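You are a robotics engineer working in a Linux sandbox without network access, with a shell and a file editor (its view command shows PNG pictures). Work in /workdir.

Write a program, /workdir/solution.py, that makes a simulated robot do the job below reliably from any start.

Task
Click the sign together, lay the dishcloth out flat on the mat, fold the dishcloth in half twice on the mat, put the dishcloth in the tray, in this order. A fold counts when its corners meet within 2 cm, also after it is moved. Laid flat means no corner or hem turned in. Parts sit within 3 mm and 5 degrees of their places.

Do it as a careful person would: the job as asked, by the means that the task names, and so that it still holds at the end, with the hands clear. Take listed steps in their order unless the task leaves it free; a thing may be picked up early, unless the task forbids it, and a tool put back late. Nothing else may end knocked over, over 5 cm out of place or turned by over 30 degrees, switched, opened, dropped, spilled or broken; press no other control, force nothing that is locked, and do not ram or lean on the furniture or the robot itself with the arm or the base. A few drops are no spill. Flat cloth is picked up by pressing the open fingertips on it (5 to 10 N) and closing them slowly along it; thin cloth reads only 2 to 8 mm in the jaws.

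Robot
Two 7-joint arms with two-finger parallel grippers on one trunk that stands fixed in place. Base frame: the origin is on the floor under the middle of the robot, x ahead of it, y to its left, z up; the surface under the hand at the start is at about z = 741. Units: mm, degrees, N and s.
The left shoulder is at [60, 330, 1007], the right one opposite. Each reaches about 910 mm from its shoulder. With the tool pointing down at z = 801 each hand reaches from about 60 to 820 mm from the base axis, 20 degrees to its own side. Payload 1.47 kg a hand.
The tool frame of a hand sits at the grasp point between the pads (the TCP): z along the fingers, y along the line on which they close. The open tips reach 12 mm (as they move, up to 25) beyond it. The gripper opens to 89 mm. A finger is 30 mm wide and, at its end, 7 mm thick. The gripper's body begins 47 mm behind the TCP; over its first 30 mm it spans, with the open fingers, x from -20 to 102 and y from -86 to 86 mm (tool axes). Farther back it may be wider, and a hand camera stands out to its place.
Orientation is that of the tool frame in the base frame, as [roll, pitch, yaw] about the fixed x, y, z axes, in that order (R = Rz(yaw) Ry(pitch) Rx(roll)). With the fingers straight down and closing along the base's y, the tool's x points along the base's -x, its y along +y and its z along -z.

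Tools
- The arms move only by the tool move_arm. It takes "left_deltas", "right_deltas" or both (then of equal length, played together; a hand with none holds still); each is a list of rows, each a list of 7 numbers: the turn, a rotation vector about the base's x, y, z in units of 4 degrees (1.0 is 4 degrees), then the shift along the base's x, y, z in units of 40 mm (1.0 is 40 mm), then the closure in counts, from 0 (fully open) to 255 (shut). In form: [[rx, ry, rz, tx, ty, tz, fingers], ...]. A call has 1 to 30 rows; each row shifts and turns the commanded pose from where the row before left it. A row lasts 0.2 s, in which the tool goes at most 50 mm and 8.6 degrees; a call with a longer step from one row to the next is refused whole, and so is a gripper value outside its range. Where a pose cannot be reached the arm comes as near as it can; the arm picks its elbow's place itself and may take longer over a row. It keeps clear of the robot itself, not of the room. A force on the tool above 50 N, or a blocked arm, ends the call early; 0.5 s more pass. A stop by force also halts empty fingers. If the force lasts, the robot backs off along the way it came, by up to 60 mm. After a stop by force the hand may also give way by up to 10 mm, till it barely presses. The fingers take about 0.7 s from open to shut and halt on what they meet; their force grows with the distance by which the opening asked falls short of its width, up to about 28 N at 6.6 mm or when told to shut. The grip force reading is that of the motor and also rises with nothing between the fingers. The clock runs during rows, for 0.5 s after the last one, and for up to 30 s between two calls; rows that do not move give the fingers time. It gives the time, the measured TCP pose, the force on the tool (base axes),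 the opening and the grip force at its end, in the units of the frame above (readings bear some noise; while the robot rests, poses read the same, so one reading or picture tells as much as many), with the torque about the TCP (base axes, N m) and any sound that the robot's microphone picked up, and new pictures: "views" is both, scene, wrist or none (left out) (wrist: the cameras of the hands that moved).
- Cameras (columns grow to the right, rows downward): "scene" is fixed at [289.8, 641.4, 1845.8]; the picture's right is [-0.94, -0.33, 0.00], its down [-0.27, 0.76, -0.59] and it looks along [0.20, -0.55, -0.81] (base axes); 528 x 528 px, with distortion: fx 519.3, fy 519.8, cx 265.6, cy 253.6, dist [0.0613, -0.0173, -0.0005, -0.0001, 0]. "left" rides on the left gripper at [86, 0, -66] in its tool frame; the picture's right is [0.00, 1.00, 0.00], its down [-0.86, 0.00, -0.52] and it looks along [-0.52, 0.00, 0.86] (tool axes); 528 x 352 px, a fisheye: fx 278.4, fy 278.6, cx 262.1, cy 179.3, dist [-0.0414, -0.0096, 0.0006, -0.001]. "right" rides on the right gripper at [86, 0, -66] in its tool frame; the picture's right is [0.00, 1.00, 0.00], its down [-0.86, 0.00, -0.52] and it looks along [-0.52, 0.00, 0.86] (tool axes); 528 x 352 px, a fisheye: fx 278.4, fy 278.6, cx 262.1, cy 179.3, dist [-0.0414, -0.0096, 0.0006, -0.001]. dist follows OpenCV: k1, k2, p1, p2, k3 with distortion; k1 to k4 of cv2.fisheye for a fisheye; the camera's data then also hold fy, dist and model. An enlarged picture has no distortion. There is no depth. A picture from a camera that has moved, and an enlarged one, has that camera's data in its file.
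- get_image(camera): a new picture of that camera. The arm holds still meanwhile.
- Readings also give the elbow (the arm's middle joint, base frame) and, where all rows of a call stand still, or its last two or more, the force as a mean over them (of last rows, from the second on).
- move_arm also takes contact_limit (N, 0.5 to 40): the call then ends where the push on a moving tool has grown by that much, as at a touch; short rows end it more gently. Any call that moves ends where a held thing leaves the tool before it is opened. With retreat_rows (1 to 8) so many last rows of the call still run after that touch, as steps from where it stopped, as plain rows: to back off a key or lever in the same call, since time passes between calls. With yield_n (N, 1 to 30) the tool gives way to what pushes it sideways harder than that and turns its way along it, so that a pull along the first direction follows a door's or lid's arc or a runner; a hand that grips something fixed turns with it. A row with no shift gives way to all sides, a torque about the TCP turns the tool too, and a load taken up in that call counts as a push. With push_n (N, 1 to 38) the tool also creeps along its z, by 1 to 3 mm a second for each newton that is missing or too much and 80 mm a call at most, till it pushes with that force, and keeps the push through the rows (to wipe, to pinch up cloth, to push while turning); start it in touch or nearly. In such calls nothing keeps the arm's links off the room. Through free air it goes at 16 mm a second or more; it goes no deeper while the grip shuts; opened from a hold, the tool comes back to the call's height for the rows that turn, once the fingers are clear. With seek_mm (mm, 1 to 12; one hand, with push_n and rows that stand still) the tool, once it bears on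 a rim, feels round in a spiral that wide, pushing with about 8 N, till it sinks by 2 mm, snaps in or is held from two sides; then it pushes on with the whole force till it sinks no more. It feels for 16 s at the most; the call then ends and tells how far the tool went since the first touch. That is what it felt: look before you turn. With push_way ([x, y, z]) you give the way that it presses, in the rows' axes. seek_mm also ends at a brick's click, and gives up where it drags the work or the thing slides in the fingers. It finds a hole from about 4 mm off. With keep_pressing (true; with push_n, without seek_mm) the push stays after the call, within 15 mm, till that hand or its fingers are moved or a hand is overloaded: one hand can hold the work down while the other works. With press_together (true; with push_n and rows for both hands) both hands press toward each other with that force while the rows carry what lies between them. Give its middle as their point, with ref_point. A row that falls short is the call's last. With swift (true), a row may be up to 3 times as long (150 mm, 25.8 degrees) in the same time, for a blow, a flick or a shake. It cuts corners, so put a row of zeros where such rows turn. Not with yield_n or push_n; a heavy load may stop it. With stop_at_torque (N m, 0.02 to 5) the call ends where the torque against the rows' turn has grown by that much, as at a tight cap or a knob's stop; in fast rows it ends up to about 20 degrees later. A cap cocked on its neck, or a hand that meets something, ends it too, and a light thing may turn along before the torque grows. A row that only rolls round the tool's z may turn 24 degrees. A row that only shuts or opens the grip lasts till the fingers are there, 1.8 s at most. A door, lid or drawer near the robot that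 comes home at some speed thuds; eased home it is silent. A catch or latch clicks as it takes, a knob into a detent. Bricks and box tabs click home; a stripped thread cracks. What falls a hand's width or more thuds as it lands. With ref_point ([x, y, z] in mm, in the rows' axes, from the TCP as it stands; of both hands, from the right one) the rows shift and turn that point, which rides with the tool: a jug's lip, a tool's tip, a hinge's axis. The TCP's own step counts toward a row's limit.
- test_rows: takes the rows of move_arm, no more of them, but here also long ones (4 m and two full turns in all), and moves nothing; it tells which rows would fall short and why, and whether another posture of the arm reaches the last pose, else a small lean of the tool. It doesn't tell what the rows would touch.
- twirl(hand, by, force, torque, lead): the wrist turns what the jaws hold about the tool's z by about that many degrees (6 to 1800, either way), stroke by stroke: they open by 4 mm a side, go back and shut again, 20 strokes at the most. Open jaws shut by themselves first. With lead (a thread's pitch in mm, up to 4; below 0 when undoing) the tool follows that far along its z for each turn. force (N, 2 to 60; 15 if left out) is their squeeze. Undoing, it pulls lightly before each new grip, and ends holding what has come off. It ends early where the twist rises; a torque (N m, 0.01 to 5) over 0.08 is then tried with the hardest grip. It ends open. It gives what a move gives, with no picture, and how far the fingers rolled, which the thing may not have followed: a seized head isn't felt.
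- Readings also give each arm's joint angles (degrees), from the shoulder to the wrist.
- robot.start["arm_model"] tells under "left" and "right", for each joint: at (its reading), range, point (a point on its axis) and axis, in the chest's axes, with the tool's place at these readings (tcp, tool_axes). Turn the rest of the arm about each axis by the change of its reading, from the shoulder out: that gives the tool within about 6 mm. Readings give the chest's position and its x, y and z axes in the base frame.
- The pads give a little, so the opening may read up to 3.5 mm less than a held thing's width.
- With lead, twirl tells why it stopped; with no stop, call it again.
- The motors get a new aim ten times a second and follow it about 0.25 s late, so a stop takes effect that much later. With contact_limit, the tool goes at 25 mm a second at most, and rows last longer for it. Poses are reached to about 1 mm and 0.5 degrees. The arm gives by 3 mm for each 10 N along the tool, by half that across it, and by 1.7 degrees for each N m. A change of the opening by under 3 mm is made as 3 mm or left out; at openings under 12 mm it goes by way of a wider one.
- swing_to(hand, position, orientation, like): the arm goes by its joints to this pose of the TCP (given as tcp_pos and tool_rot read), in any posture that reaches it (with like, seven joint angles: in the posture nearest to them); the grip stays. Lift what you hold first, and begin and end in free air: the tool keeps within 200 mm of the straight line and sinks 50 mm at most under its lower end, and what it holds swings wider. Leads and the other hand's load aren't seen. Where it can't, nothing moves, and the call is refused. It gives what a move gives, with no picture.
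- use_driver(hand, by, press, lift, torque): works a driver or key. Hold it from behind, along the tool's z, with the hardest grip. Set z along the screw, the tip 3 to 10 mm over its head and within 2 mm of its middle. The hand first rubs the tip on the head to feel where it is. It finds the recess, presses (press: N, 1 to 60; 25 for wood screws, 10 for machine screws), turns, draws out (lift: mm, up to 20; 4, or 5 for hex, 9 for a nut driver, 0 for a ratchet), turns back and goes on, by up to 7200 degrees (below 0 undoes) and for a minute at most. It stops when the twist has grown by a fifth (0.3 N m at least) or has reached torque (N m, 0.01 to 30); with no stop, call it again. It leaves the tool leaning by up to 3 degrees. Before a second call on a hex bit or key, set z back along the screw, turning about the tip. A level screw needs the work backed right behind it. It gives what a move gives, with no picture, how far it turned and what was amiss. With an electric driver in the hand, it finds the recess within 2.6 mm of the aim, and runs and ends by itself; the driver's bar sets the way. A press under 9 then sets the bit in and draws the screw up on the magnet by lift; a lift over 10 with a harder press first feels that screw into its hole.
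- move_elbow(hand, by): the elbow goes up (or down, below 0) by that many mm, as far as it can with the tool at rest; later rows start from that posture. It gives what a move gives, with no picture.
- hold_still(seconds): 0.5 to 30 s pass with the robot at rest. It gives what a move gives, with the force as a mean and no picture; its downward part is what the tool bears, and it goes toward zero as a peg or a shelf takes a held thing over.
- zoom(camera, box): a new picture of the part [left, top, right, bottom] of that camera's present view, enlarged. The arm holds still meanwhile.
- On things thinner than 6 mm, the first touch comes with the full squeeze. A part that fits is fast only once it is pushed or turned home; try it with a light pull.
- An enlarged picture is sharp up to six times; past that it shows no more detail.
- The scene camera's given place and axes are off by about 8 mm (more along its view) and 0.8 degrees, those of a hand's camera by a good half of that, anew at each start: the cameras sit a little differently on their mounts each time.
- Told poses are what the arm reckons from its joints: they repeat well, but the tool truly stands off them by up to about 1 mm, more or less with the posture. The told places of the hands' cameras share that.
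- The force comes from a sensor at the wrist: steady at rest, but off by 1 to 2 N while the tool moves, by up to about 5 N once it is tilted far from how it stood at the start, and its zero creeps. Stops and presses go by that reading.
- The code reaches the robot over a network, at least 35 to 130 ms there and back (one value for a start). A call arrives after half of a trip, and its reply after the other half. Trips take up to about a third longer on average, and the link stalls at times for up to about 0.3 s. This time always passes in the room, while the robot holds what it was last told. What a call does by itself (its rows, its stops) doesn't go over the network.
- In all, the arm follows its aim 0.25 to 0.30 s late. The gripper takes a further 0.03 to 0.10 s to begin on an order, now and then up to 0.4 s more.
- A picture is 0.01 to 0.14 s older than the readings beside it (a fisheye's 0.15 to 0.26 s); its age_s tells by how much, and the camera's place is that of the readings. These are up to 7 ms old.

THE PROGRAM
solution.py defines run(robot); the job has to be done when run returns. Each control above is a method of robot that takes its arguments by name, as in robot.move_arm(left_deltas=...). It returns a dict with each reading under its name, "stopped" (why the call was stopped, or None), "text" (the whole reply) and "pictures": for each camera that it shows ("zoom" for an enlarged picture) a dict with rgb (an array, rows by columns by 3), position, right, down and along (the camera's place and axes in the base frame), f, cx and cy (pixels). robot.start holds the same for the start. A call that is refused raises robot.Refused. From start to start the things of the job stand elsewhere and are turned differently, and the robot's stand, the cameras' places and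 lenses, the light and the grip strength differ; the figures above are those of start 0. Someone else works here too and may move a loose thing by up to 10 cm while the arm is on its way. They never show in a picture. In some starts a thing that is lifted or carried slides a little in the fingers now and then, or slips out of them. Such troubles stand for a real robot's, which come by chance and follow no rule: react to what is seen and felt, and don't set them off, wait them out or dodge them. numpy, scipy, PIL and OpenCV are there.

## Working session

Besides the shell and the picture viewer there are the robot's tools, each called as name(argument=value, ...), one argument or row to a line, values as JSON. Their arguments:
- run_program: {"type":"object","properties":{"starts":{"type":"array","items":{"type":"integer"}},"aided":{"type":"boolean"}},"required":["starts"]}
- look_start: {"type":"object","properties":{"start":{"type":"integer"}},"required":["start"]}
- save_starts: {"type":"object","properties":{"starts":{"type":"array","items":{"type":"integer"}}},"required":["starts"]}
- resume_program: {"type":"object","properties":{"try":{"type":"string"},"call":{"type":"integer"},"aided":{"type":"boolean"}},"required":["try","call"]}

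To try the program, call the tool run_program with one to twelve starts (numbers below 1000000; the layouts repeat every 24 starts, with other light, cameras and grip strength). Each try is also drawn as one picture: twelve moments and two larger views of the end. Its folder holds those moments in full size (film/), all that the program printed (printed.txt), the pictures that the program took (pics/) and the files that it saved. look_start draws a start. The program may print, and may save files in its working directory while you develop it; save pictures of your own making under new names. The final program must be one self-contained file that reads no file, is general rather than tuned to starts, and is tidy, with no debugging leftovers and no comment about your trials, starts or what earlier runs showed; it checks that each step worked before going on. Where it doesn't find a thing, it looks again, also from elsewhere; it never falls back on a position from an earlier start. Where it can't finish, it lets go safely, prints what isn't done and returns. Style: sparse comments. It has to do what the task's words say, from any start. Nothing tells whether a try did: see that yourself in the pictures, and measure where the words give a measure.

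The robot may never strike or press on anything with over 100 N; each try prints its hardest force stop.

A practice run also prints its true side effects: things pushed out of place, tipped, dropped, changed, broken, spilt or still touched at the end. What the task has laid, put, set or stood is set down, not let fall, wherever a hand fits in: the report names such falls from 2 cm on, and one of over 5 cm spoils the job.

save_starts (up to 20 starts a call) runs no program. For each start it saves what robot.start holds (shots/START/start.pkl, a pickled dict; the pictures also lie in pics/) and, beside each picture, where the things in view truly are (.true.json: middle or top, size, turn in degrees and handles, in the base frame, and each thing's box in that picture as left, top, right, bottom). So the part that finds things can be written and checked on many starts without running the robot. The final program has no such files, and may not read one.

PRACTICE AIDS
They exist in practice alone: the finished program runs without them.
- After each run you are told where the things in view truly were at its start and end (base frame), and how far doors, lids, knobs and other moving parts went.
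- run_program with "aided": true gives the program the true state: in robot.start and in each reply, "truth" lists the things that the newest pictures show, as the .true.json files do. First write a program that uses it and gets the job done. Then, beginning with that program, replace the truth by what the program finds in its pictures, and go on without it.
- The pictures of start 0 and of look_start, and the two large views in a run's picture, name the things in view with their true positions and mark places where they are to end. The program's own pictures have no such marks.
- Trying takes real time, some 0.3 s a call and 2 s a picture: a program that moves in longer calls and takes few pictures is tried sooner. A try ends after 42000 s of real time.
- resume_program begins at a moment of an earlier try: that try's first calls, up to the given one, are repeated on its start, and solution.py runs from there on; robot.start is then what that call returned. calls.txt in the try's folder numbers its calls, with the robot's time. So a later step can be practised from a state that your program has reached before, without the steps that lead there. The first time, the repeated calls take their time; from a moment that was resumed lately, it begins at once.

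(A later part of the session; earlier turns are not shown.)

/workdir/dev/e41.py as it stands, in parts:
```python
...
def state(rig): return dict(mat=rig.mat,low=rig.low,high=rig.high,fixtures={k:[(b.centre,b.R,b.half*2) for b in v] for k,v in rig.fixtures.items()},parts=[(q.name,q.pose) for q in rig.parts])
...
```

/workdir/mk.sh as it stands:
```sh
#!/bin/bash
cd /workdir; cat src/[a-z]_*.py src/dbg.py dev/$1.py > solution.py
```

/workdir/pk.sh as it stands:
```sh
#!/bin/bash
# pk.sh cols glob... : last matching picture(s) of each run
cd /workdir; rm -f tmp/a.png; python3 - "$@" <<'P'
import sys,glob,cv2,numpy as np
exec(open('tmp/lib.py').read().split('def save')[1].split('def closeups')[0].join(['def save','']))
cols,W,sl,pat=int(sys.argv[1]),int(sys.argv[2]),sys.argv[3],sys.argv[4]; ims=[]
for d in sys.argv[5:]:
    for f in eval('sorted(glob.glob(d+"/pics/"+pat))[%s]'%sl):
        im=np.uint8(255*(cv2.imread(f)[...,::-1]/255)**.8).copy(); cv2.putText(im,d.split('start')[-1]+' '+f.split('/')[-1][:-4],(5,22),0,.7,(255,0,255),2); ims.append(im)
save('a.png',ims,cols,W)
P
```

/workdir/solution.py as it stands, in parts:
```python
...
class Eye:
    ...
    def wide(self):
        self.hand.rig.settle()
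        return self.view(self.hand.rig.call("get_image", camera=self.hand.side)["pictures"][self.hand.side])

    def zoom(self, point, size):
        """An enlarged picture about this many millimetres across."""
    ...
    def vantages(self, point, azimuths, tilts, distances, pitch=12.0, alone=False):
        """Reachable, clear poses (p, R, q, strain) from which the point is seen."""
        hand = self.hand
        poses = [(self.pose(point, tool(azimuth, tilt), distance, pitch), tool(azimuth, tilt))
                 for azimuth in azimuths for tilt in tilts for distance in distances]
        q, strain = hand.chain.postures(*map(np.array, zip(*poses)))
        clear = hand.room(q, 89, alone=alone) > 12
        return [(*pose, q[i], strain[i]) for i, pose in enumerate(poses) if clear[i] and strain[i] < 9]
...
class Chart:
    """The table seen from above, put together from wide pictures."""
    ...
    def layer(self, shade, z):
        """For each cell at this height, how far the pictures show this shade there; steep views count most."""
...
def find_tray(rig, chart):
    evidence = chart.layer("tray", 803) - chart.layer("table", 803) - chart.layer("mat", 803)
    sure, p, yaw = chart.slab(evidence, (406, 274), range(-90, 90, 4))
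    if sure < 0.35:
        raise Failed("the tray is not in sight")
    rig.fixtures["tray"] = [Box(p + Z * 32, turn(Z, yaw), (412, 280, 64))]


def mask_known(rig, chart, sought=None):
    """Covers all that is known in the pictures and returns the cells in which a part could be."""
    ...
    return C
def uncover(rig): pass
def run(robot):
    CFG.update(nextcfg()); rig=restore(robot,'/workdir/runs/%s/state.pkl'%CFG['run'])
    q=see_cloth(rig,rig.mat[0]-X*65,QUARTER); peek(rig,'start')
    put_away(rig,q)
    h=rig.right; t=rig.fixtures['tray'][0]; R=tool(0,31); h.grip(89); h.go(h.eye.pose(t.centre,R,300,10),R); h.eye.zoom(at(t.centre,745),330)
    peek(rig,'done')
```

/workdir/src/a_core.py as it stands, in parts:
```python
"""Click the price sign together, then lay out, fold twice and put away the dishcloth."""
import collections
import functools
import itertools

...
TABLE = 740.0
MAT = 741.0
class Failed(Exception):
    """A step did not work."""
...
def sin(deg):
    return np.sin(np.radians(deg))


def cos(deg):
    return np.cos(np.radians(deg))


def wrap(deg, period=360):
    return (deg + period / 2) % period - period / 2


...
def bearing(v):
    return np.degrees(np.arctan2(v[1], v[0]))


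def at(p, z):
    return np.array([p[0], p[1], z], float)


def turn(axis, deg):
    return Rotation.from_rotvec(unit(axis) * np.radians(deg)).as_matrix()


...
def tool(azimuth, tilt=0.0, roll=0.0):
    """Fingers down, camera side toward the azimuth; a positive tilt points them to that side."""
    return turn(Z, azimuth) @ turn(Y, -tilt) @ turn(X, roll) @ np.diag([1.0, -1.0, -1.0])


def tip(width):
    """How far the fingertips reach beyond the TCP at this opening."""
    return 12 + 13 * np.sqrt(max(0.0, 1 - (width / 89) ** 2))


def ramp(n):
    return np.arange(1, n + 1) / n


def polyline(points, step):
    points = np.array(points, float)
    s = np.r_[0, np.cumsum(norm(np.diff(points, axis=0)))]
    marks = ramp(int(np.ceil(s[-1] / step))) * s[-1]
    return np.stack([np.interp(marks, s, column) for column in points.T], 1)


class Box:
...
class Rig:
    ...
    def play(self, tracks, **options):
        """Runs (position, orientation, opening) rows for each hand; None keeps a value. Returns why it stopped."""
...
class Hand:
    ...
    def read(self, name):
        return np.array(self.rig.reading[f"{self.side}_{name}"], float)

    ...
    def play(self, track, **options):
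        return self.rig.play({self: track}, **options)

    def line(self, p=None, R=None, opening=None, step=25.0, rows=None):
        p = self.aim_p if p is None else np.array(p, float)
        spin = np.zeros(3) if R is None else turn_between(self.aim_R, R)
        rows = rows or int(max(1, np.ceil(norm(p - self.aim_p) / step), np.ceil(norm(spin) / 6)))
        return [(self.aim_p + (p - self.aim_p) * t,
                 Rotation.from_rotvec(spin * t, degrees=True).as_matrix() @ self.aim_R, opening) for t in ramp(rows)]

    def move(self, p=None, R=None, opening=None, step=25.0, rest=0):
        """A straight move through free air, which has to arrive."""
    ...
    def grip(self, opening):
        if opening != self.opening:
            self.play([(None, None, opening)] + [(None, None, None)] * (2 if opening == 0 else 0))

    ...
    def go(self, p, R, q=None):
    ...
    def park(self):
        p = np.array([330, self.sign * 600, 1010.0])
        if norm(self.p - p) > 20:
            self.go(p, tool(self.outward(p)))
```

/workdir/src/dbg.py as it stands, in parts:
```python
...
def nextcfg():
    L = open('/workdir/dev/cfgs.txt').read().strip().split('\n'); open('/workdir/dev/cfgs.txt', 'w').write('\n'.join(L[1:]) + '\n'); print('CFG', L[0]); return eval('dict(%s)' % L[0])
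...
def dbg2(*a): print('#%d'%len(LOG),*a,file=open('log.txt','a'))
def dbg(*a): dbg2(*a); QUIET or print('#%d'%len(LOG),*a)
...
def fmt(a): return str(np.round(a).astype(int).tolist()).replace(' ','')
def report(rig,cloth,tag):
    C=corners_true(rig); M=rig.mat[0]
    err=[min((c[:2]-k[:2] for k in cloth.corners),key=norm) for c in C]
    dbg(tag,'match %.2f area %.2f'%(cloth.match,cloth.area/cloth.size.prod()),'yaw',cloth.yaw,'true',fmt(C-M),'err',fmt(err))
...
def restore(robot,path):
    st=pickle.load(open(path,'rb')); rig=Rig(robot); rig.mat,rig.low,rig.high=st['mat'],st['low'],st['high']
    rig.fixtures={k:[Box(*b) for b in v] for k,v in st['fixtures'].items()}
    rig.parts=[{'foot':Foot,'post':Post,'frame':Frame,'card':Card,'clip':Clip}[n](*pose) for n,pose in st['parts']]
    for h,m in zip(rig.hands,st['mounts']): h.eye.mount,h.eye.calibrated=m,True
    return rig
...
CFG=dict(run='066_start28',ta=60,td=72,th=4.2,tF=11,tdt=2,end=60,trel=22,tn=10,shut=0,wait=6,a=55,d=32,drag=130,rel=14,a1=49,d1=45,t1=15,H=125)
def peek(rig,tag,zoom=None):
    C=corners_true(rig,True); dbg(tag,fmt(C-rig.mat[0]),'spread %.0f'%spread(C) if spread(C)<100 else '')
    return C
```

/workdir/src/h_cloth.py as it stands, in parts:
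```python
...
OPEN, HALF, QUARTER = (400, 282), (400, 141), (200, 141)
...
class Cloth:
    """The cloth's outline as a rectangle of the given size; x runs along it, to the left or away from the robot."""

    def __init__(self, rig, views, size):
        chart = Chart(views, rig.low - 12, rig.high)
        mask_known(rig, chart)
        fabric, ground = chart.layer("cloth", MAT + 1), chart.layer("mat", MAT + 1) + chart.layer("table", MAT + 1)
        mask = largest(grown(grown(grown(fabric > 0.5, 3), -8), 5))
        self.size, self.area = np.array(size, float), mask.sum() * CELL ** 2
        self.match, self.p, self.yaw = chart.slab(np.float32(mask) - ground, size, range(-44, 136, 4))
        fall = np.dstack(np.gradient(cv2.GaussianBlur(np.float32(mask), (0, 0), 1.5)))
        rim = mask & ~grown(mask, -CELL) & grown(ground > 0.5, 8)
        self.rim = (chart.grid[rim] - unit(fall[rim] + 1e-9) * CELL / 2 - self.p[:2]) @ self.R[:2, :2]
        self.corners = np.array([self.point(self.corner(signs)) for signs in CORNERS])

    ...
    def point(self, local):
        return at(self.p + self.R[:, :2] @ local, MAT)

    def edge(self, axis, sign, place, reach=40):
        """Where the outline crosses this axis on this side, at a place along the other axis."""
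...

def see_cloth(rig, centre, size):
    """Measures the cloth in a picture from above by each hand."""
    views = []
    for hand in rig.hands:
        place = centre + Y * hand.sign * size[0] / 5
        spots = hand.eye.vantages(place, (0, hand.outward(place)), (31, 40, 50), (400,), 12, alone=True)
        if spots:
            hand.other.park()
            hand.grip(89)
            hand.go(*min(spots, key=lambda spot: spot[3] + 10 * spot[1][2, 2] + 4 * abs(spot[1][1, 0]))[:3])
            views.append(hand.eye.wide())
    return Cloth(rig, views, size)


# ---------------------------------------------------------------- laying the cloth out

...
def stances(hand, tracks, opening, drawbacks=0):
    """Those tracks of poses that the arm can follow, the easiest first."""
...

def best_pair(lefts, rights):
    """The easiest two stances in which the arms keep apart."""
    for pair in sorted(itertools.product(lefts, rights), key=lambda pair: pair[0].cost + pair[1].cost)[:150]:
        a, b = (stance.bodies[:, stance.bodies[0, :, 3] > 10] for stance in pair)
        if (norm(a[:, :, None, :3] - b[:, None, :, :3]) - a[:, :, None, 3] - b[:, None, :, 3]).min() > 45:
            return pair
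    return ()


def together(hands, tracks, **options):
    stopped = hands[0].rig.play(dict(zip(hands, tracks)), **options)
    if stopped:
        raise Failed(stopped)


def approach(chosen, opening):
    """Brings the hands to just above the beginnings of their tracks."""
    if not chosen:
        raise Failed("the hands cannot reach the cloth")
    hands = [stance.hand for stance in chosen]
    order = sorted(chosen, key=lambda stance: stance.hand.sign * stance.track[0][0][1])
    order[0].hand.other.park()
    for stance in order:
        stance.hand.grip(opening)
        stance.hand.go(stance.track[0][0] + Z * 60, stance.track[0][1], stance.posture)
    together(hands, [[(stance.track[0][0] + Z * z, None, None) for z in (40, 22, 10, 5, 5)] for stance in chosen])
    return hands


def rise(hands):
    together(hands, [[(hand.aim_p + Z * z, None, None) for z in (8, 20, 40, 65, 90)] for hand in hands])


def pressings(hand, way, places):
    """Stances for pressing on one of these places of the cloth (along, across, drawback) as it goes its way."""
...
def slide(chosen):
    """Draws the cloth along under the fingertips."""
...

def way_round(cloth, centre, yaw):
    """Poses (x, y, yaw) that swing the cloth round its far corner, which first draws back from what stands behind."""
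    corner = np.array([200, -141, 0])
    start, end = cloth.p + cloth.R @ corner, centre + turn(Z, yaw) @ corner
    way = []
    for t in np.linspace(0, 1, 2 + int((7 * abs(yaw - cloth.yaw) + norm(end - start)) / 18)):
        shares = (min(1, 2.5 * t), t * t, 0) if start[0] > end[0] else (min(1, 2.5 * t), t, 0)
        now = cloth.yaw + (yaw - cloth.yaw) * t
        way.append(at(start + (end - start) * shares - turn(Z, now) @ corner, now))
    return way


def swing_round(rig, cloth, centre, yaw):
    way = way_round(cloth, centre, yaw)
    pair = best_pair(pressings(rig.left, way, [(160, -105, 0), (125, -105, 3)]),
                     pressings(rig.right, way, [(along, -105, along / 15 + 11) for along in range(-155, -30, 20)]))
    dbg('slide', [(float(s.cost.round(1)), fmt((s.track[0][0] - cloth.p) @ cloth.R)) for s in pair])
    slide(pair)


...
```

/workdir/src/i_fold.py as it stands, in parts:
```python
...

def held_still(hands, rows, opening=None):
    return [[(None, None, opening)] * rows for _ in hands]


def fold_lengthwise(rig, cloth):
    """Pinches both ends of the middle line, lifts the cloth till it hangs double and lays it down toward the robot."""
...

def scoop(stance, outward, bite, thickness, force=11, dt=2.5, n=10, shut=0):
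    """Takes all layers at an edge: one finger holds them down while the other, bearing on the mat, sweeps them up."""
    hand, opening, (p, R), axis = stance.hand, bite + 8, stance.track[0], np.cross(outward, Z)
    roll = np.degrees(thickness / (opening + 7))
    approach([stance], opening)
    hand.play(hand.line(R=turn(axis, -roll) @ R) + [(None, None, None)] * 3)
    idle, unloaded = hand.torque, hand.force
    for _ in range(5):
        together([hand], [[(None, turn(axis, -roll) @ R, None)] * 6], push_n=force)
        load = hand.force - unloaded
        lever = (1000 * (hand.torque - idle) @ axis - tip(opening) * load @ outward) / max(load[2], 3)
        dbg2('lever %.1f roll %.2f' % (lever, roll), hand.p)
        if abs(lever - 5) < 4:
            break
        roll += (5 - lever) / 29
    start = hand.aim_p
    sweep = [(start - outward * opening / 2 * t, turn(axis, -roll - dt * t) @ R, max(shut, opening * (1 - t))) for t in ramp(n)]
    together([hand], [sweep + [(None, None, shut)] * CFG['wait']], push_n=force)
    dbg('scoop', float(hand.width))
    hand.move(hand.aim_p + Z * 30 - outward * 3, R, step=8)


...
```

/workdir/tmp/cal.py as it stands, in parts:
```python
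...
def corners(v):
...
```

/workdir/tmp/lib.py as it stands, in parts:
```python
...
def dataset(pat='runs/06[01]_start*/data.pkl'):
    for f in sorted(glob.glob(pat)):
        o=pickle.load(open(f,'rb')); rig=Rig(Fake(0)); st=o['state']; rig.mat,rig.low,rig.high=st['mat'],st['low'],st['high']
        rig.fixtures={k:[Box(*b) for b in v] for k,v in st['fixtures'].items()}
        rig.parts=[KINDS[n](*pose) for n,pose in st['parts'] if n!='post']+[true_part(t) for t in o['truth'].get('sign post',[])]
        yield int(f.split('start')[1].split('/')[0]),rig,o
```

resume_program(
  try="066_start28",
  call=197,
  aided=true,
)

```text
start 28: the program ran to its end; ended at 426 s after 35 calls; force stops 0; side effects: none; picture: runs/079_start28/film.png
truly, at the start (base frame, mm): card frame middle [619.0, -209.0, 769.0], turned 18.0 degrees; offer card middle [644.0, 78.0, 778.0], turned -92.0 degrees; header clip middle [706.0, 148.0, 755.0], turned 96.0 degrees; sign post middle [659.0, -328.0, 749.0], turned 115.0 degrees; sign post middle [742.0, -320.0, 749.0], turned -153.0 degrees; dishcloth middle [402.0, 270.0, 739.0], its own corners [[249.0, 472.0, 741.0], [223.0, 204.0, 671.0], [547.0, 77.0, 742.0], [631.0, 345.0, 741.0]], 100% lying open; mat top [440.0, -150.0, 741.0], turned -90.0 degrees; show tray top [490.0, -585.0, 744.0], turned -92.0 degrees; card block middle [642.0, 78.0, 750.0], turned -92.0 degrees; sign foot middle [665.0, -50.0, 752.0], turned -90.0 degrees
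truly, at the end (base frame, mm): card frame middle [620.0, -209.0, 769.0], turned 18.0 degrees; offer card middle [644.0, 78.0, 778.0], turned -92.0 degrees; header clip middle [706.0, 148.0, 755.0], turned 96.0 degrees; sign post middle [659.0, -328.0, 749.0], turned 115.0 degrees; sign post middle [742.0, -320.0, 749.0], turned -153.0 degrees; dishcloth middle [428.0, -565.0, 755.0], its own corners [[363.0, -472.0, 766.0], [400.0, -505.0, 745.0], [593.0, -508.0, 745.0], [594.0, -503.0, 747.0]], 39% lying open; mat top [440.0, -150.0, 741.0], turned -90.0 degrees; show tray top [490.0, -585.0, 744.0], turned -92.0 degrees; tray middle [490.0, -585.0, 771.0], turned -92.0 degrees
CFG ta=95,td=62,shut=11
#13 start [[22,-58,2],[24,-52,3],[26,-66,6],[28,-57,12]] spread 14
#20 scoop 12.5
#22 up 10.9
#23 hang 10.9
#26 laid [[-77,-324,25],[-40,-357,4],[149,-374,4],[148,-378,11]] 
#35 done [[-77,-324,25],[-40,-357,4],[153,-360,4],[154,-355,6]]
```

```bash
cd /workdir && rm -f tmp/a.png; ./pk.sh 6 1900 "-2:" "*_zoom.png" $(ls -d runs/* | tail -3)
```

```text
(no output)
```

View /workdir/tmp/a.png

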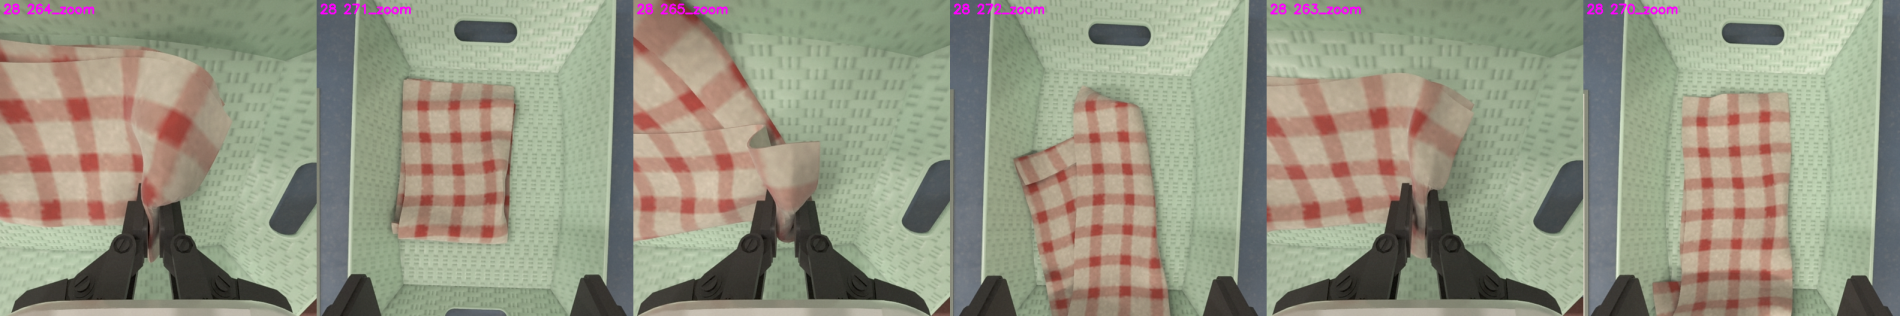

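```bash
cd /workdir && cat > tmp/tcov.py <<'E'
exec(open('/workdir/tmp/lib.py').read())
import json
for n,rig,o in sorted(dataset(),key=lambda t:t[0]%24):
    T=json.load(open(glob.glob(f'/workdir/shots/{n%24}/pics/*scene.true.json')[0])); T=T if isinstance(T,list) else T.get('things',T)
    d={t['name']:t for t in T}; M=np.array(d['mat']['top']); C=np.array(d['dishcloth']['own_corners'])-M
    out=[]
    P=[t for k in ('sign post','card frame','header clip','offer card') for t in (o['truth'].get(k,[]) or [t for t in T if t['name']==k])]
    for t in P:
        c=np.array(t['centre'])-M; dist=cv2.pointPolygonTest(np.float32(C[:,:2]),(float(c[0]),float(c[1])),True)
        if dist>-30: out.append((t['name'][-4:],fmt(c),round(dist)))
    print(n%24,len(P),fmt(C[2:]),out)
E
python3 tmp/tcov.py; rm -f tmp/a.png; python3 - <<'E'
import cv2,numpy as np
ims=[cv2.imread(f'/workdir/shots/{n}/pics/000_scene.png') for n in (2,12,13,16)]
cv2.imwrite('/workdir/tmp/a.png',np.hstack([cv2.resize(i[180:520,60:400],(450,450)) for i in ims]))
E
```

```text
0 5 [[102,152,1],[201,415,0]] [('clip', '[199,372,14]', -13)]
1 5 [[182,205,0],[186,479,0]] [('post', '[195,221,9]', -13)]
2 5 [[144,190,1],[165,461,0]] [('post', '[131,290,8]', 21)]
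3 5 [[174,238,0],[153,518,0]] [('clip', '[197,272,14]', -25)]
4 5 [[107,227,1],[191,495,0]] []
5 5 [[182,263,0],[121,538,0]] [('clip', '[194,301,14]', -20)]
6 5 [[153,155,1],[198,433,0]] [('clip', '[192,221,14]', -28)]
7 6 [[112,191,1],[202,457,0]] [('clip', '[202,384,14]', -23)]
8 5 [[105,121,1],[193,347,0]] [('post', '[170,261,8]', -10)]
9 5 [[232,295,0],[221,576,0]] []
10 5 [[183,248,0],[147,527,0]] []
11 5 [[116,227,1],[183,500,0]] []
12 5 [[125,183,1],[155,439,4]] [('clip', '[138,376,14]', 10)]
13 5 [[131,210,1],[195,476,10]] [('clip', '[157,455,14]', 32)]
14 5 [[97,156,1],[202,408,0]] [('post', '[150,255,8]', -11)]
15 5 [[277,353,0],[164,610,0]] [('clip', '[132,276,15]', -14)]
16 5 [[171,214,13],[190,475,0]] [('clip', '[164,277,14]', 12)]
17 5 [[129,178,1],[144,459,0]] []
18 5 [[174,278,0],[147,558,0]] [('post', '[198,262,8]', -29)]
19 5 [[204,311,0],[148,587,0]] []
20 5 [[175,252,0],[159,533,0]] [('clip', '[182,434,14]', -17), ('card', '[201,254,37]', -26)]
21 5 [[206,374,0],[110,638,0]] []
22 5 [[136,168,1],[180,446,0]] []
```

View /workdir/tmp/a.png

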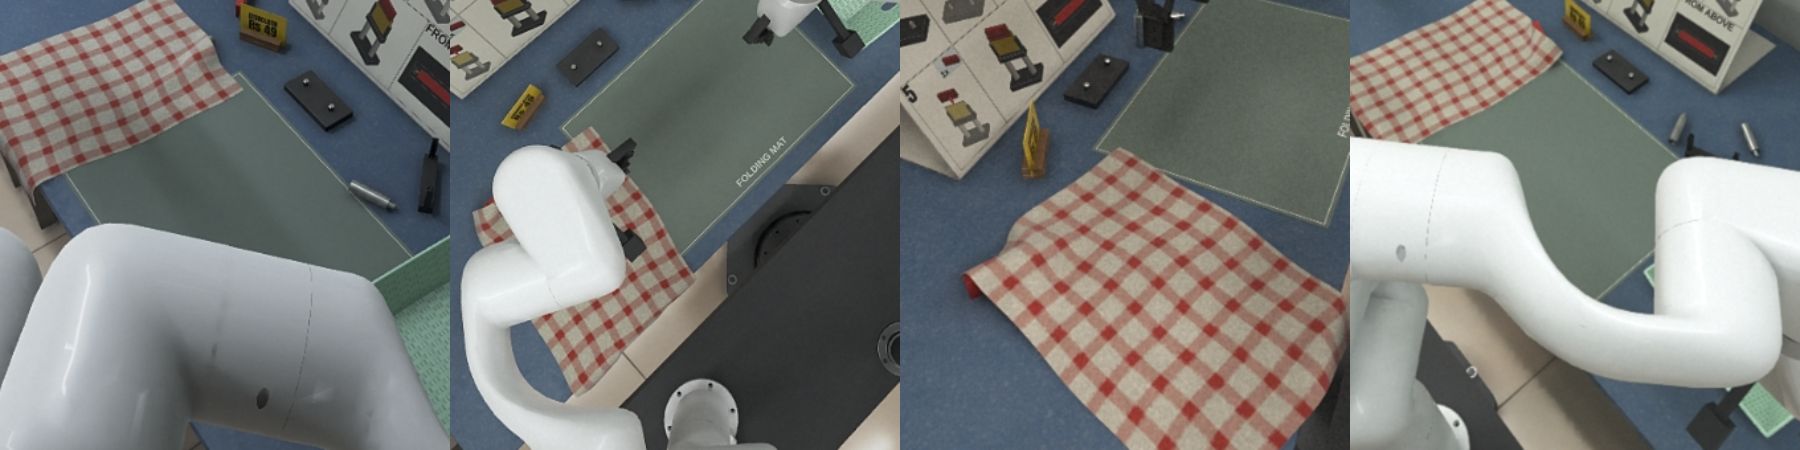

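```bash
cd /workdir && python3 - <<'E'
s=open('src/h_cloth.py').read()
s=s.replace('''    def __init__(self, rig, views, size):
        chart = Chart(views, rig.low - 12, rig.high)
        mask_known(rig, chart)
        fabric, ground = chart.layer("cloth", MAT + 1), chart.layer("mat", MAT + 1) + chart.layer("table", MAT + 1)
''','''    def __init__(self, rig, views, size, leftmost=np.inf):
        if not views:
            raise Failed("no camera can be brought over the cloth")
        chart = Chart(views, rig.low - 12, np.minimum(rig.high, (np.inf, leftmost)))
        mask_known(rig, chart)
        fabric, ground = chart.layer("cloth", MAT + 1), sum(chart.layer(shade, MAT + 1) for shade in ("mat", "table", "tray"))
        ground = np.minimum(ground, 1)
''')
a=s.index('def see_cloth'); b=s.index('# ---------------------------------------------------------------- laying')
s=s[:a]+'''def look_down(hand, place):
    """A list with a wide picture of this place from above; it is empty if the hand cannot get there."""
    spots = hand.eye.vantages(place, (0, hand.outward(place)), (31, 40, 50), (400,), 12)
    hand.grip(89)
    for spot in sorted(spots, key=lambda spot: spot[3] + 10 * spot[1][2, 2] + 4 * abs(spot[1][1, 0]))[:2]:
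        with contextlib.suppress(Failed):
            hand.go(*spot[:3])
            return [hand.eye.wide()]
    return []


def see_cloth(rig, centre, size):
    """Measures the cloth in a picture by each hand."""
    views = []
    for hand in rig.hands:
        hand.other.park()
        views += look_down(hand, centre + Y * hand.sign * size[0] / 5)
    return Cloth(rig, views, size)


'''+s[b:]
s=s.replace('''def way_round(''','''def uncover(rig):
    """Draws the cloth back from the parts, as far as it can hang over the table's edge without sliding off."""
    cloth = see_cloth(rig, rig.mat[0] + Y * 350, OPEN)
    report(rig, cloth, 'cover')
    far = (cloth.corners[1] + cloth.corners[2]) / 2
    pull = min(85, far[0] - rig.low[0] - 250)
    if pull > 20 and abs(cloth.yaw) < 40:
        way = np.linspace(at(cloth.p, cloth.yaw), at(cloth.p - X * pull, cloth.yaw), 8)
        choices = []
        for hand in rig.hands:
            sides = hand.sign * np.array([105, 75, 45])
            alongs = (rig.low[0] + 42 + pull - cloth.p[0] + sides * sin(cloth.yaw)) / cos(cloth.yaw)
            choices.append(pressings(hand, way, list(zip(alongs, sides, (0, 2, 5)))))
        slide(best_pair(*choices))


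def way_round(''')
s=s.replace("range(-155, -30, 20)","range(-155, 30, 20)")
open('src/h_cloth.py','w').write(s)
s=open('src/a_core.py').read()
s=s.replace("import collections\n","import collections\nimport contextlib\n")
open('src/a_core.py','w').write(s)

s=open('src/i_fold.py').read()
s=s.replace('''def held_still(hands, rows, opening=None):
    return [[(None, None, opening)] * rows for _ in hands]


''','')
a=s.index('def scoop(')
s=s[:a]+'''def scoop_place(cloth, end, inset, bite):
    """Where the tool starts to scoop this end of the cloth, so far in from its open side."""
    side = cloth.edge(1, -1, end * (cloth.size[0] / 2 - 35)) + inset
    return cloth.point((cloth.edge(0, end, side, 25) - end * (bite / 2 - 4), side)) + Z * (tip(bite + 8) + 2)


def scoop(stance, outward, bite, thickness):
    """Takes all layers at an edge: one finger holds them down while the other, bearing on the mat, sweeps them up."""
    hand, opening, (p, R), axis = stance.hand, bite + 8, stance.track[0], np.cross(outward, Z)
    roll = np.degrees(thickness / (opening + 7))
    approach([stance], opening)
    hand.play(hand.line(R=turn(axis, -roll) @ R) + [(None, None, None)] * 3)
    idle, unloaded = hand.torque, hand.force
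    for _ in range(5):
        together([hand], [[(None, turn(axis, -roll) @ R, None)] * 6], push_n=11)
        load = hand.force - unloaded
        lever = (1000 * (hand.torque - idle) @ axis - tip(opening) * load @ outward) / max(load[2], 3)
        dbg2('lever %.1f roll %.2f' % (lever, roll), hand.p)
        if abs(lever - 5) < 4:
            break
        roll += (5 - lever) / 29
    start = hand.aim_p
    sweep = [(start - outward * opening / 2 * t, turn(axis, -roll - 2.2 * t) @ R, opening * (1 - t)) for t in ramp(10)]
    together([hand], [sweep + [(None, None, 0)] * 6], push_n=11)
    w = float(hand.width)
    hand.move(hand.aim_p + Z * 30 - outward * 3, R, step=8)
    dbg('scoop', w, float(hand.width))


def fold_across(rig, strip):
    """Scoops up the left end, draws the strip along and turns that end over onto the other."""
    c = CFG
    hand, along = rig.left, strip.R[:, 0]
    p = scoop_place(strip, 1, c['a'], c['d'])
    choices = stances(hand, [[(p + along * d, tool(bearing(along) + spin)) for d in (0, 130, -230)] for spin in (90, -90)], 56)
    scoop(easiest(choices), along, c['d'], 1.6)
    R = hand.aim_R
    hand.move(hand.aim_p + along * c['drag'] + Z * 10, step=14)
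    tail = strip.point((c['drag'] - 200 - c['d'] / 4, 0))
    rest = Cloth(rig, look_down(rig.right, tail), QUARTER, tail[1] + 200)
    rig.right.park()
    C = peek(rig, 'dragged')
    side = rest.edge(1, -1, -65) + c['a1']
    end = rest.point((rest.edge(0, -1, side - 20, 40) + c['d1'], side)) + Z * c['rel']
    dbg('rest', rest.yaw, round(rest.match, 2), fmt(rest.corners[0] - rig.mat[0]), 'aim', fmt(end - rig.mat[0]))
    begin, axis, arc = hand.aim_p + R[:, 2] * 25, np.cross(along, Z), []
    for t in ramp(28):
        leaning = turn(Z, t * wrap(rest.yaw - strip.yaw, 180)) @ turn(axis, c['t1'] * t) @ R
        arc.append((begin + (end - begin) * (1 - cos(180 * t)) / 2 + Z * c['H'] * sin(180 * t) - leaning[:, 2] * 25, leaning, None))
    together([hand], [arc])
    start = hand.aim_p
    release = [(start + (Z * sin(c['t1']) - along) * w / 2, None, w) for w in (12, 20, 30, 40, 50, 60, 70, 70)]
    together([hand], [release + [(release[-1][0] - along * d + Z * z, None, None) for d, z in ((8, 1), (16, 3), (24, 8), (30, 16), (35, 30))]])
    rise([hand])


def see_tray(rig):
    rig.left.park()
    tray = rig.fixtures["tray"][0]
    views = [view for d in (-70, 70) for view in look_down(rig.right, at(tray.centre, TABLE) + tray.R[:, 0] * d)]
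    if views:
        find_tray(rig, Chart(views))
    return views


@contextlib.contextmanager
def hollow_tray(rig):
    """Lets the tray count by its walls alone."""
    tray = rig.fixtures["tray"][0]
    rig.fixtures["tray"] = [Box(tray.centre + tray.R[:, axis] * sign * (tray.half[axis] - 10), tray.R,
                                np.where(np.arange(3) == axis, 20, 2 * tray.half)) for axis in (0, 1) for sign in (1, -1)]
    try:
        yield tray
    finally:
        rig.fixtures["tray"] = [tray]


def put_away(rig, quarter):
    """Scoops up the cloth by its open end and lays it into the tray, drawing its other end over the rim."""
    c = CFG
    hand, outward = rig.right, -quarter.R[:, 0]
    p, hang = scoop_place(quarter, -1, c['ta'], c['td']), 215 - c['td']
    path = polyline([(-235, hang + 75), (-235, hang + 35), (-150, hang + 30), (-90, hang - 25), (c['end'], c['trel'])], 14)
    with hollow_tray(rig) as tray:
        ahead, floor = tray.R[:, 0], at(tray.centre, 744) - tray.R[:, 1] * c['off']
        stance = easiest(stances(hand, [[(p, tool(bearing(outward) + spin))] * 15
                                        + [(floor + ahead * d + Z * (z + 25), tool(bearing(ahead) + spin)) for d, z in path]
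                                        for spin in (90, -90)], 80))
    scoop(stance, outward, c['td'], c['th'])
    start = hand.aim_p
    together([hand], [[(start + Z * z - outward * d, None, None) for d, z in polyline([(0, 0), (40, hang + 10)], 16)]])
    hand.move(*stance.track[15], step=22, rest=4)
    together([hand], [[(p, R, None) for p, R in stance.track[16:]]])
    dbg('laid', float(hand.width))
    start = hand.aim_p
    together([hand], [[(start + ahead * w / 4, None, w) for w in (25, 40, 55, 70, 85, 85, 85)]])
    rise([hand])
'''
open('src/i_fold.py','w').write(s)
s=open('src/h_cloth.py').read()
s=s.replace('''def best_pair(''','''def easiest(choices):
    if not choices:
        raise Failed("the hand cannot reach the cloth")
    return choices[0]


def best_pair(''').replace('''            return pair
    return ()
''','''            return pair
    raise Failed("the hands cannot reach the cloth")
''').replace('''    if not chosen:
        raise Failed("the hands cannot reach the cloth")
    hands = [stance.hand''','''    hands = [stance.hand''')
open('src/h_cloth.py','w').write(s)
s=open('src/dbg.py').read()
import re
s=re.sub(r"CFG=dict\(run.*\n","CFG=dict(run='066_start28',ta=105,td=72,th=4.0,end=55,trel=22,off=22,a=60,d=46,drag=130,rel=14,a1=58,d1=58,t1=15,H=120)\n",s)
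open('src/dbg.py','w').write(s)
E
cat > dev/e48.py <<'E'
def finish(rig):
    strip=see_cloth(rig,rig.mat[0]-X*65,HALF); report(rig,strip,'strip')
    fold_across(rig,strip)
    see_tray(rig)
    q=see_cloth(rig,rig.mat[0]-X*65,QUARTER); report(rig,q,'quarter'); peek(rig,'folded'); rig.right.eye.zoom(q.p,260)
    put_away(rig,q)
    views=see_tray(rig); t=rig.fixtures['tray'][0]; rig.right.eye.zoom(at(t.centre,745),300)
    with hollow_tray(rig): q=Cloth(rig,views,QUARTER)
    report(rig,q,'tray'); peek(rig,'done')
def run(robot):
    CFG.update(nextcfg()); rig=restore(robot,'/workdir/runs/%s/state.pkl'%CFG['run'])
    finish(rig)
E
./mk.sh e48; printf "run='066_start33'\nrun='066_start35'\nrun='066_start28'\n" > dev/cfgs.txt; python3 -c "import ast;ast.parse(open('solution.py').read())"
```

```text
(no output)
```

resume_program(
  try="066_start33",
  call=156,
  aided=true,
)

```text
start 33: the program ran to its end; ended at 402 s after 79 calls; force stops 0; side effects: none; picture: runs/080_start33/film.png
truly, at the start (base frame, mm): card frame middle [617.0, -348.0, 769.0], turned 26.0 degrees; offer card middle [626.0, 85.0, 778.0], turned -78.0 degrees; header clip middle [719.0, 137.0, 755.0], turned -104.0 degrees; sign post middle [661.0, -264.0, 749.0], turned -124.0 degrees; sign post middle [740.0, -372.0, 749.0], turned -28.0 degrees; dishcloth middle [470.0, 277.0, 741.0], its own corners [[259.0, 416.0, 741.0], [270.0, 134.0, 741.0], [672.0, 145.0, 741.0], [661.0, 426.0, 741.0]], 100% lying open; mat top [440.0, -150.0, 741.0], turned -90.0 degrees; show tray top [560.0, -562.0, 744.0], turned -90.0 degrees; tray middle [560.0, -562.0, 771.0], turned -90.0 degrees
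truly, at the end (base frame, mm): card frame middle [617.0, -348.0, 769.0], turned 26.0 degrees; offer card middle [626.0, 85.0, 778.0], turned -78.0 degrees; header clip middle [719.0, 137.0, 755.0], turned -104.0 degrees; sign post middle [661.0, -264.0, 749.0], turned -124.0 degrees; sign post middle [740.0, -372.0, 749.0], turned -28.0 degrees; dishcloth middle [579.0, -561.0, 750.0], its own corners [[666.0, -491.0, 745.0], [670.0, -493.0, 746.0], [678.0, -502.0, 749.0], [667.0, -495.0, 751.0]], 26% lying open; mat top [440.0, -150.0, 741.0], turned -90.0 degrees; show tray top [560.0, -562.0, 744.0], turned -90.0 degrees; tray middle [560.0, -562.0, 771.0], turned -90.0 degrees; stock carton middle [870.0, -670.0, 795.0], turned -90.0 degrees
CFG run='066_start33'
#13 strip match 0.93 area 0.99 yaw 88.0 true [[3,-208,2],[5,-198,3],[17,200,2],[18,195,1]] err [[-2,2],[0,12],[-4,-3],[-3,-8]]
#23 scoop 8.1 6.5
#29 dragged [[16,-83,2],[18,-74,3],[20,294,53],[18,299,47]] 
#29 rest 86.5 0.9 [18,-84,0] aim [-37,-18,14]
#53 quarter match 0.97 area 1.04 yaw 86.5 true [[16,-75,2],[18,-66,3],[11,-81,5],[14,-60,15]] err [[-3,8],[-1,17],[-8,2],[-5,23]]
#54 folded [[16,-75,2],[18,-66,3],[11,-81,5],[14,-60,15]] spread 23
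#64 scoop 8.1 7.5
#67 laid 6.8
#78 tray match 0.44 area 0.46 yaw 0.0 true [[226,-343,4],[230,-345,5],[238,-354,8],[227,-347,10]] err [[-19,-1],[-15,-3],[-7,-12],[-18,-5]]
#79 done [[226,-343,4],[230,-345,5],[238,-354,8],[227,-347,10]] spread 17
```

```bash
cd /workdir && rm -f tmp/a.png; ./pk.sh 2 1100 "-2:" "*_zoom.png" $(ls -d runs/* | tail -1)
```

```text
(no output)
```

View /workdir/tmp/a.png

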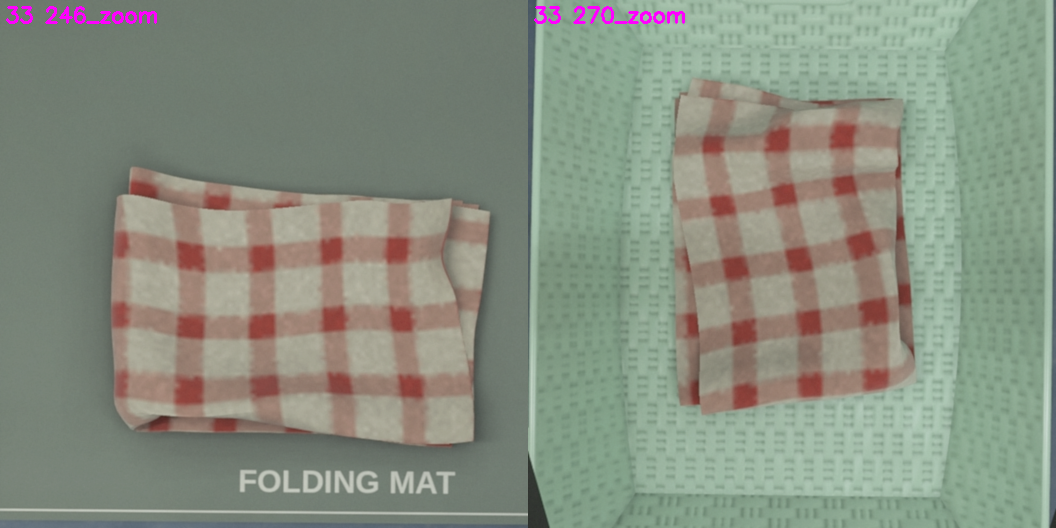

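```bash
cd /workdir && python3 - <<'E'
s=open('dev/e48.py').read()
s=s.replace("    see_tray(rig)\n    q=","    if CFG.get('short'):\n        peek(rig,'folded'); rig.left.park(); look_down(rig.right,rig.mat[0]+(-65,30,0)); rig.right.eye.zoom(rig.mat[0]+(-65,30,0),260); return\n    see_tray(rig)\n    q=")
open('dev/e48.py','w').write(s)
E
./mk.sh e48; printf "run='066_start33',short=1,a=110,a1=110,d=40,d1=48\nrun='066_start33',short=1,a=85,a1=85,d=42,d1=52,t1=30,rel=18\n" > dev/cfgs.txt
```

```text
(no output)
```

resume_program(
  try="066_start33",
  call=156,
  aided=true,
)

```text
start 33: the program ran to its end; ended at 335 s after 40 calls; force stops 0; side effects: none; picture: runs/081_start33/film.png
truly, at the start (base frame, mm): card frame middle [617.0, -348.0, 769.0], turned 26.0 degrees; offer card middle [626.0, 85.0, 778.0], turned -78.0 degrees; header clip middle [719.0, 137.0, 755.0], turned -104.0 degrees; sign post middle [661.0, -264.0, 749.0], turned -124.0 degrees; sign post middle [740.0, -372.0, 749.0], turned -28.0 degrees; dishcloth middle [470.0, 277.0, 741.0], its own corners [[259.0, 416.0, 741.0], [270.0, 134.0, 741.0], [672.0, 145.0, 741.0], [661.0, 426.0, 741.0]], 100% lying open; mat top [440.0, -150.0, 741.0], turned -90.0 degrees; show tray top [560.0, -562.0, 744.0], turned -90.0 degrees; tray middle [560.0, -562.0, 771.0], turned -90.0 degrees
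truly, at the end (base frame, mm): card frame middle [617.0, -348.0, 769.0], turned 26.0 degrees; offer card middle [626.0, 85.0, 778.0], turned -78.0 degrees; header clip middle [719.0, 137.0, 755.0], turned -104.0 degrees; sign post middle [661.0, -264.0, 749.0], turned -124.0 degrees; sign post middle [740.0, -372.0, 749.0], turned -28.0 degrees; dishcloth middle [367.0, -112.0, 748.0], its own corners [[429.0, -221.0, 743.0], [432.0, -212.0, 744.0], [398.0, -139.0, 762.0], [370.0, -114.0, 746.0]], 26% lying open; mat top [440.0, -150.0, 741.0], turned -90.0 degrees; show tray top [560.0, -562.0, 744.0], turned -90.0 degrees
CFG run='066_start33',short=1,a=110,a1=110,d=40,d1=48
#13 strip match 0.93 area 0.99 yaw 88.0 true [[3,-208,2],[5,-198,3],[17,200,2],[18,195,1]] err [[-2,2],[0,12],[-4,-3],[-3,-8]]
#24 scoop 9.1 9.6
#30 dragged [[-13,-82,2],[-10,-73,3],[-6,323,2],[3,319,0]] 
#30 rest 82.5 0.83 [-11,-83,0] aim [-113,-13,14]
#34 folded [[-11,-73,2],[-8,-64,3],[-42,9,21],[-70,34,5]]
```

resume_program(
  try="066_start33",
  call=156,
  aided=true,
)

```text
start 33: the program ran to its end; ended at 336 s after 39 calls; force stops 0; side effects: none; picture: runs/082_start33/film.png
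truly, at the start (base frame, mm): card frame middle [617.0, -348.0, 769.0], turned 26.0 degrees; offer card middle [626.0, 85.0, 778.0], turned -78.0 degrees; header clip middle [719.0, 137.0, 755.0], turned -104.0 degrees; sign post middle [661.0, -264.0, 749.0], turned -124.0 degrees; sign post middle [740.0, -372.0, 749.0], turned -28.0 degrees; dishcloth middle [470.0, 277.0, 741.0], its own corners [[259.0, 416.0, 741.0], [270.0, 134.0, 741.0], [672.0, 145.0, 741.0], [661.0, 426.0, 741.0]], 100% lying open; mat top [440.0, -150.0, 741.0], turned -90.0 degrees; show tray top [560.0, -562.0, 744.0], turned -90.0 degrees; tray middle [560.0, -562.0, 771.0], turned -90.0 degrees
truly, at the end (base frame, mm): card frame middle [617.0, -348.0, 769.0], turned 26.0 degrees; offer card middle [626.0, 85.0, 778.0], turned -78.0 degrees; header clip middle [719.0, 137.0, 755.0], turned -104.0 degrees; sign post middle [661.0, -264.0, 749.0], turned -124.0 degrees; sign post middle [740.0, -372.0, 749.0], turned -28.0 degrees; dishcloth middle [386.0, -123.0, 746.0], its own corners [[452.0, -219.0, 743.0], [454.0, -209.0, 744.0], [438.0, -237.0, 744.0], [442.0, -224.0, 749.0]], 28% lying open; mat top [440.0, -150.0, 741.0], turned -90.0 degrees; show tray top [560.0, -562.0, 744.0], turned -90.0 degrees
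CFG run='066_start33',short=1,a=85,a1=85,d=42,d1=52,t1=30,rel=18
#13 strip match 0.93 area 0.99 yaw 88.0 true [[3,-208,2],[5,-198,3],[17,200,2],[18,195,1]] err [[-2,2],[0,12],[-3,-4],[-2,-9]]
#23 scoop 8.3 7.3
#29 dragged [[10,-78,2],[12,-69,3],[18,311,51],[16,312,44]] 
#29 rest 86.0 0.87 [13,-80,0] aim [-68,-14,18]
#33 folded [[12,-71,2],[14,-61,3],[-2,-89,3],[2,-76,8]] spread 32
```

```bash
cd /workdir && rm -f tmp/a.png; ./pk.sh 2 1000 "-1:" "*_zoom.png" $(ls -d runs/* | tail -2)
```

```text
(no output)
```

View /workdir/tmp/a.png

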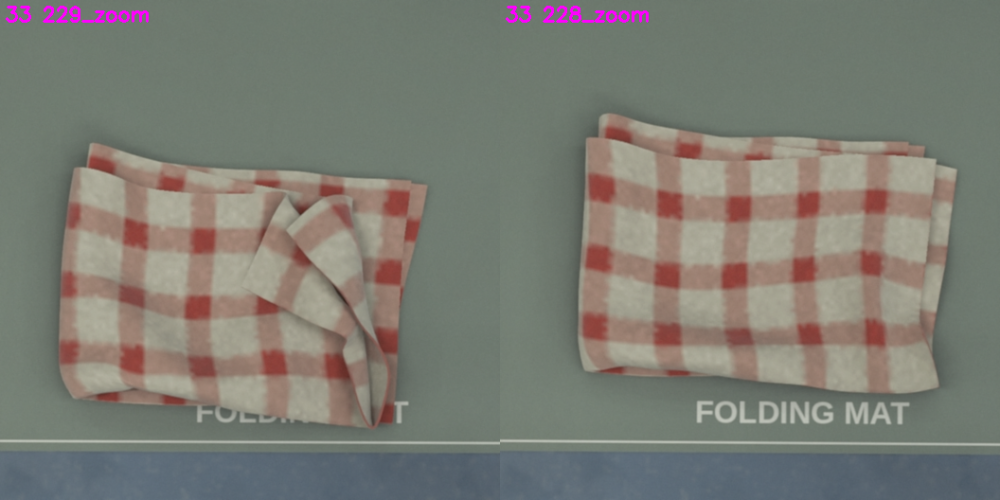

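```bash
cd /workdir && sed -i "s/a=60,d=46,drag=130,rel=14,a1=58,d1=58,t1=15/a=72,d=44,drag=130,rel=18,a1=64,d1=66,t1=30/" src/dbg.py; ./mk.sh e48; printf "run='066_start33',short=1\nrun='066_start35',short=1\nrun='066_start28',short=1\n" > dev/cfgs.txt
```

```text
(no output)
```

resume_program(
  try="066_start33",
  call=156,
  aided=true,
)

```text
start 33: the program ran to its end; ended at 335 s after 41 calls; force stops 0; side effects: none; picture: runs/083_start33/film.png
truly, at the start (base frame, mm): card frame middle [617.0, -348.0, 769.0], turned 26.0 degrees; offer card middle [626.0, 85.0, 778.0], turned -78.0 degrees; header clip middle [719.0, 137.0, 755.0], turned -104.0 degrees; sign post middle [661.0, -264.0, 749.0], turned -124.0 degrees; sign post middle [740.0, -372.0, 749.0], turned -28.0 degrees; dishcloth middle [470.0, 277.0, 741.0], its own corners [[259.0, 416.0, 741.0], [270.0, 134.0, 741.0], [672.0, 145.0, 741.0], [661.0, 426.0, 741.0]], 100% lying open; mat top [440.0, -150.0, 741.0], turned -90.0 degrees; show tray top [560.0, -562.0, 744.0], turned -90.0 degrees; tray middle [560.0, -562.0, 771.0], turned -90.0 degrees
truly, at the end (base frame, mm): card frame middle [617.0, -348.0, 769.0], turned 26.0 degrees; offer card middle [626.0, 85.0, 778.0], turned -78.0 degrees; header clip middle [719.0, 137.0, 755.0], turned -104.0 degrees; sign post middle [661.0, -264.0, 749.0], turned -124.0 degrees; sign post middle [740.0, -372.0, 749.0], turned -28.0 degrees; dishcloth middle [396.0, -113.0, 747.0], its own corners [[456.0, -219.0, 743.0], [458.0, -210.0, 744.0], [466.0, -128.0, 749.0], [461.0, -115.0, 749.0]], 25% lying open; mat top [440.0, -150.0, 741.0], turned -90.0 degrees; show tray top [560.0, -562.0, 744.0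], turned -90.0 degrees
CFG run='066_start33',short=1
#13 strip match 0.93 area 1.00 yaw 88.0 true [[3,-208,2],[5,-198,3],[17,200,2],[18,195,1]] err [[-2,2],[0,12],[-4,-3],[-3,-8]]
#23 scoop 6.0 5.7
#29 dragged [[15,-80,2],[17,-71,3],[21,300,54],[18,305,48]] 
#29 rest 86.5 0.89 [17,-82,0] aim [-42,-6,18]
#33 folded [[16,-71,2],[18,-62,3],[26,20,8],[21,33,8]]
```

resume_program(
  try="066_start35",
  call=160,
  aided=true,
)

```text
start 35: the program ran to its end; ended at 344 s after 45 calls; force stops 0; side effects: none; picture: runs/084_start35/film.png
truly, at the start (base frame, mm): card frame middle [715.0, -44.0, 768.0], turned 104.0 degrees; offer card middle [625.0, 317.0, 778.0], turned -119.0 degrees; header clip middle [758.0, 407.0, 755.0], turned -20.0 degrees; sign post middle [694.0, -169.0, 749.0], turned -71.0 degrees; sign post middle [615.0, 53.0, 750.0], turned -17.0 degrees; dishcloth middle [400.0, 460.0, 739.0], its own corners [[233.0, 651.0, 740.0], [225.0, 379.0, 673.0], [556.0, 276.0, 742.0], [623.0, 549.0, 741.0]], 99% lying open; mat top [440.0, 50.0, 741.0], turned -90.0 degrees; show tray top [565.0, -367.0, 744.0], turned -94.0 degrees; tray middle [565.0, -367.0, 771.0], turned -94.0 degrees; card block middle [623.0, 318.0, 750.0], turned -119.0 degrees; sign foot middle [665.0, 150.0, 752.0], turned -90.0 degrees
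truly, at the end (base frame, mm): card frame middle [715.0, -44.0, 768.0], turned 104.0 degrees; offer card middle [625.0, 317.0, 778.0], turned -119.0 degrees; header clip middle [758.0, 407.0, 755.0], turned -20.0 degrees; sign post middle [694.0, -169.0, 749.0], turned -71.0 degrees; sign post middle [615.0, 53.0, 750.0], turned -17.0 degrees; dishcloth middle [394.0, 81.0, 747.0], its own corners [[457.0, -22.0, 743.0], [460.0, -15.0, 744.0], [464.0, 47.0, 751.0], [453.0, 84.0, 749.0]], 26% lying open; mat top [440.0, 50.0, 741.0], turned -90.0 degrees; show tray top [565.0, -367.0, 744.0], turned -94.0 degrees
CFG run='066_start35',short=1
#13 strip match 0.93 area 0.98 yaw 90.0 true [[8,-211,2],[12,-205,3],[12,194,2],[13,192,1]] err [[-7,2],[-3,8],[-4,-2],[-3,-4]]
#26 scoop 6.5 6.0
#34 dragged [[16,-83,2],[20,-77,3],[13,297,52],[9,304,48]] 
#34 rest 90.0 0.9 [21,-85,0] aim [-42,-11,18]
#38 folded [[17,-74,2],[20,-67,3],[24,-5,10],[13,32,8]]
```

resume_program(
  try="066_start28",
  call=171,
  aided=true,
)

```text
start 28: the program ran to its end; ended at 389 s after 39 calls; force stops 0; side effects: none; picture: runs/085_start28/film.png
truly, at the start (base frame, mm): card frame middle [619.0, -209.0, 769.0], turned 18.0 degrees; offer card middle [644.0, 78.0, 778.0], turned -92.0 degrees; header clip middle [706.0, 148.0, 755.0], turned 96.0 degrees; sign post middle [659.0, -328.0, 749.0], turned 115.0 degrees; sign post middle [742.0, -320.0, 749.0], turned -153.0 degrees; dishcloth middle [402.0, 270.0, 739.0], its own corners [[249.0, 472.0, 741.0], [223.0, 204.0, 671.0], [547.0, 77.0, 742.0], [631.0, 345.0, 741.0]], 100% lying open; mat top [440.0, -150.0, 741.0], turned -90.0 degrees; show tray top [490.0, -585.0, 744.0], turned -92.0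 degrees; card block middle [642.0, 78.0, 750.0], turned -92.0 degrees; sign foot middle [665.0, -50.0, 752.0], turned -90.0 degrees
truly, at the end (base frame, mm): card frame middle [620.0, -209.0, 769.0], turned 18.0 degrees; offer card middle [644.0, 78.0, 778.0], turned -92.0 degrees; header clip middle [706.0, 148.0, 755.0], turned 96.0 degrees; sign post middle [659.0, -328.0, 749.0], turned 115.0 degrees; sign post middle [742.0, -320.0, 749.0], turned -153.0 degrees; dishcloth middle [393.0, -114.0, 747.0], its own corners [[455.0, -217.0, 743.0], [457.0, -211.0, 744.0], [464.0, -207.0, 748.0], [467.0, -195.0, 748.0]], 27% lying open; mat top [440.0, -150.0, 741.0], turned -90.0 degrees; show tray top [490.0, -585.0, 744.0], turned -92.0 degrees
CFG run='066_start28',short=1
#11 strip match 0.91 area 0.97 yaw 90.0 true [[11,-202,2],[13,-196,3],[9,200,3],[10,201,1]] err [[-4,3],[-2,9],[-4,0],[-3,1]]
#21 scoop 7.7 6.4
#27 dragged [[15,-77,2],[17,-71,3],[8,302,51],[6,309,48]] 
#27 rest 87.5 0.89 [19,-80,0] aim [-44,-6,18]
#31 folded [[15,-69,2],[17,-63,3],[24,-59,7],[27,-47,7]] spread 26
```

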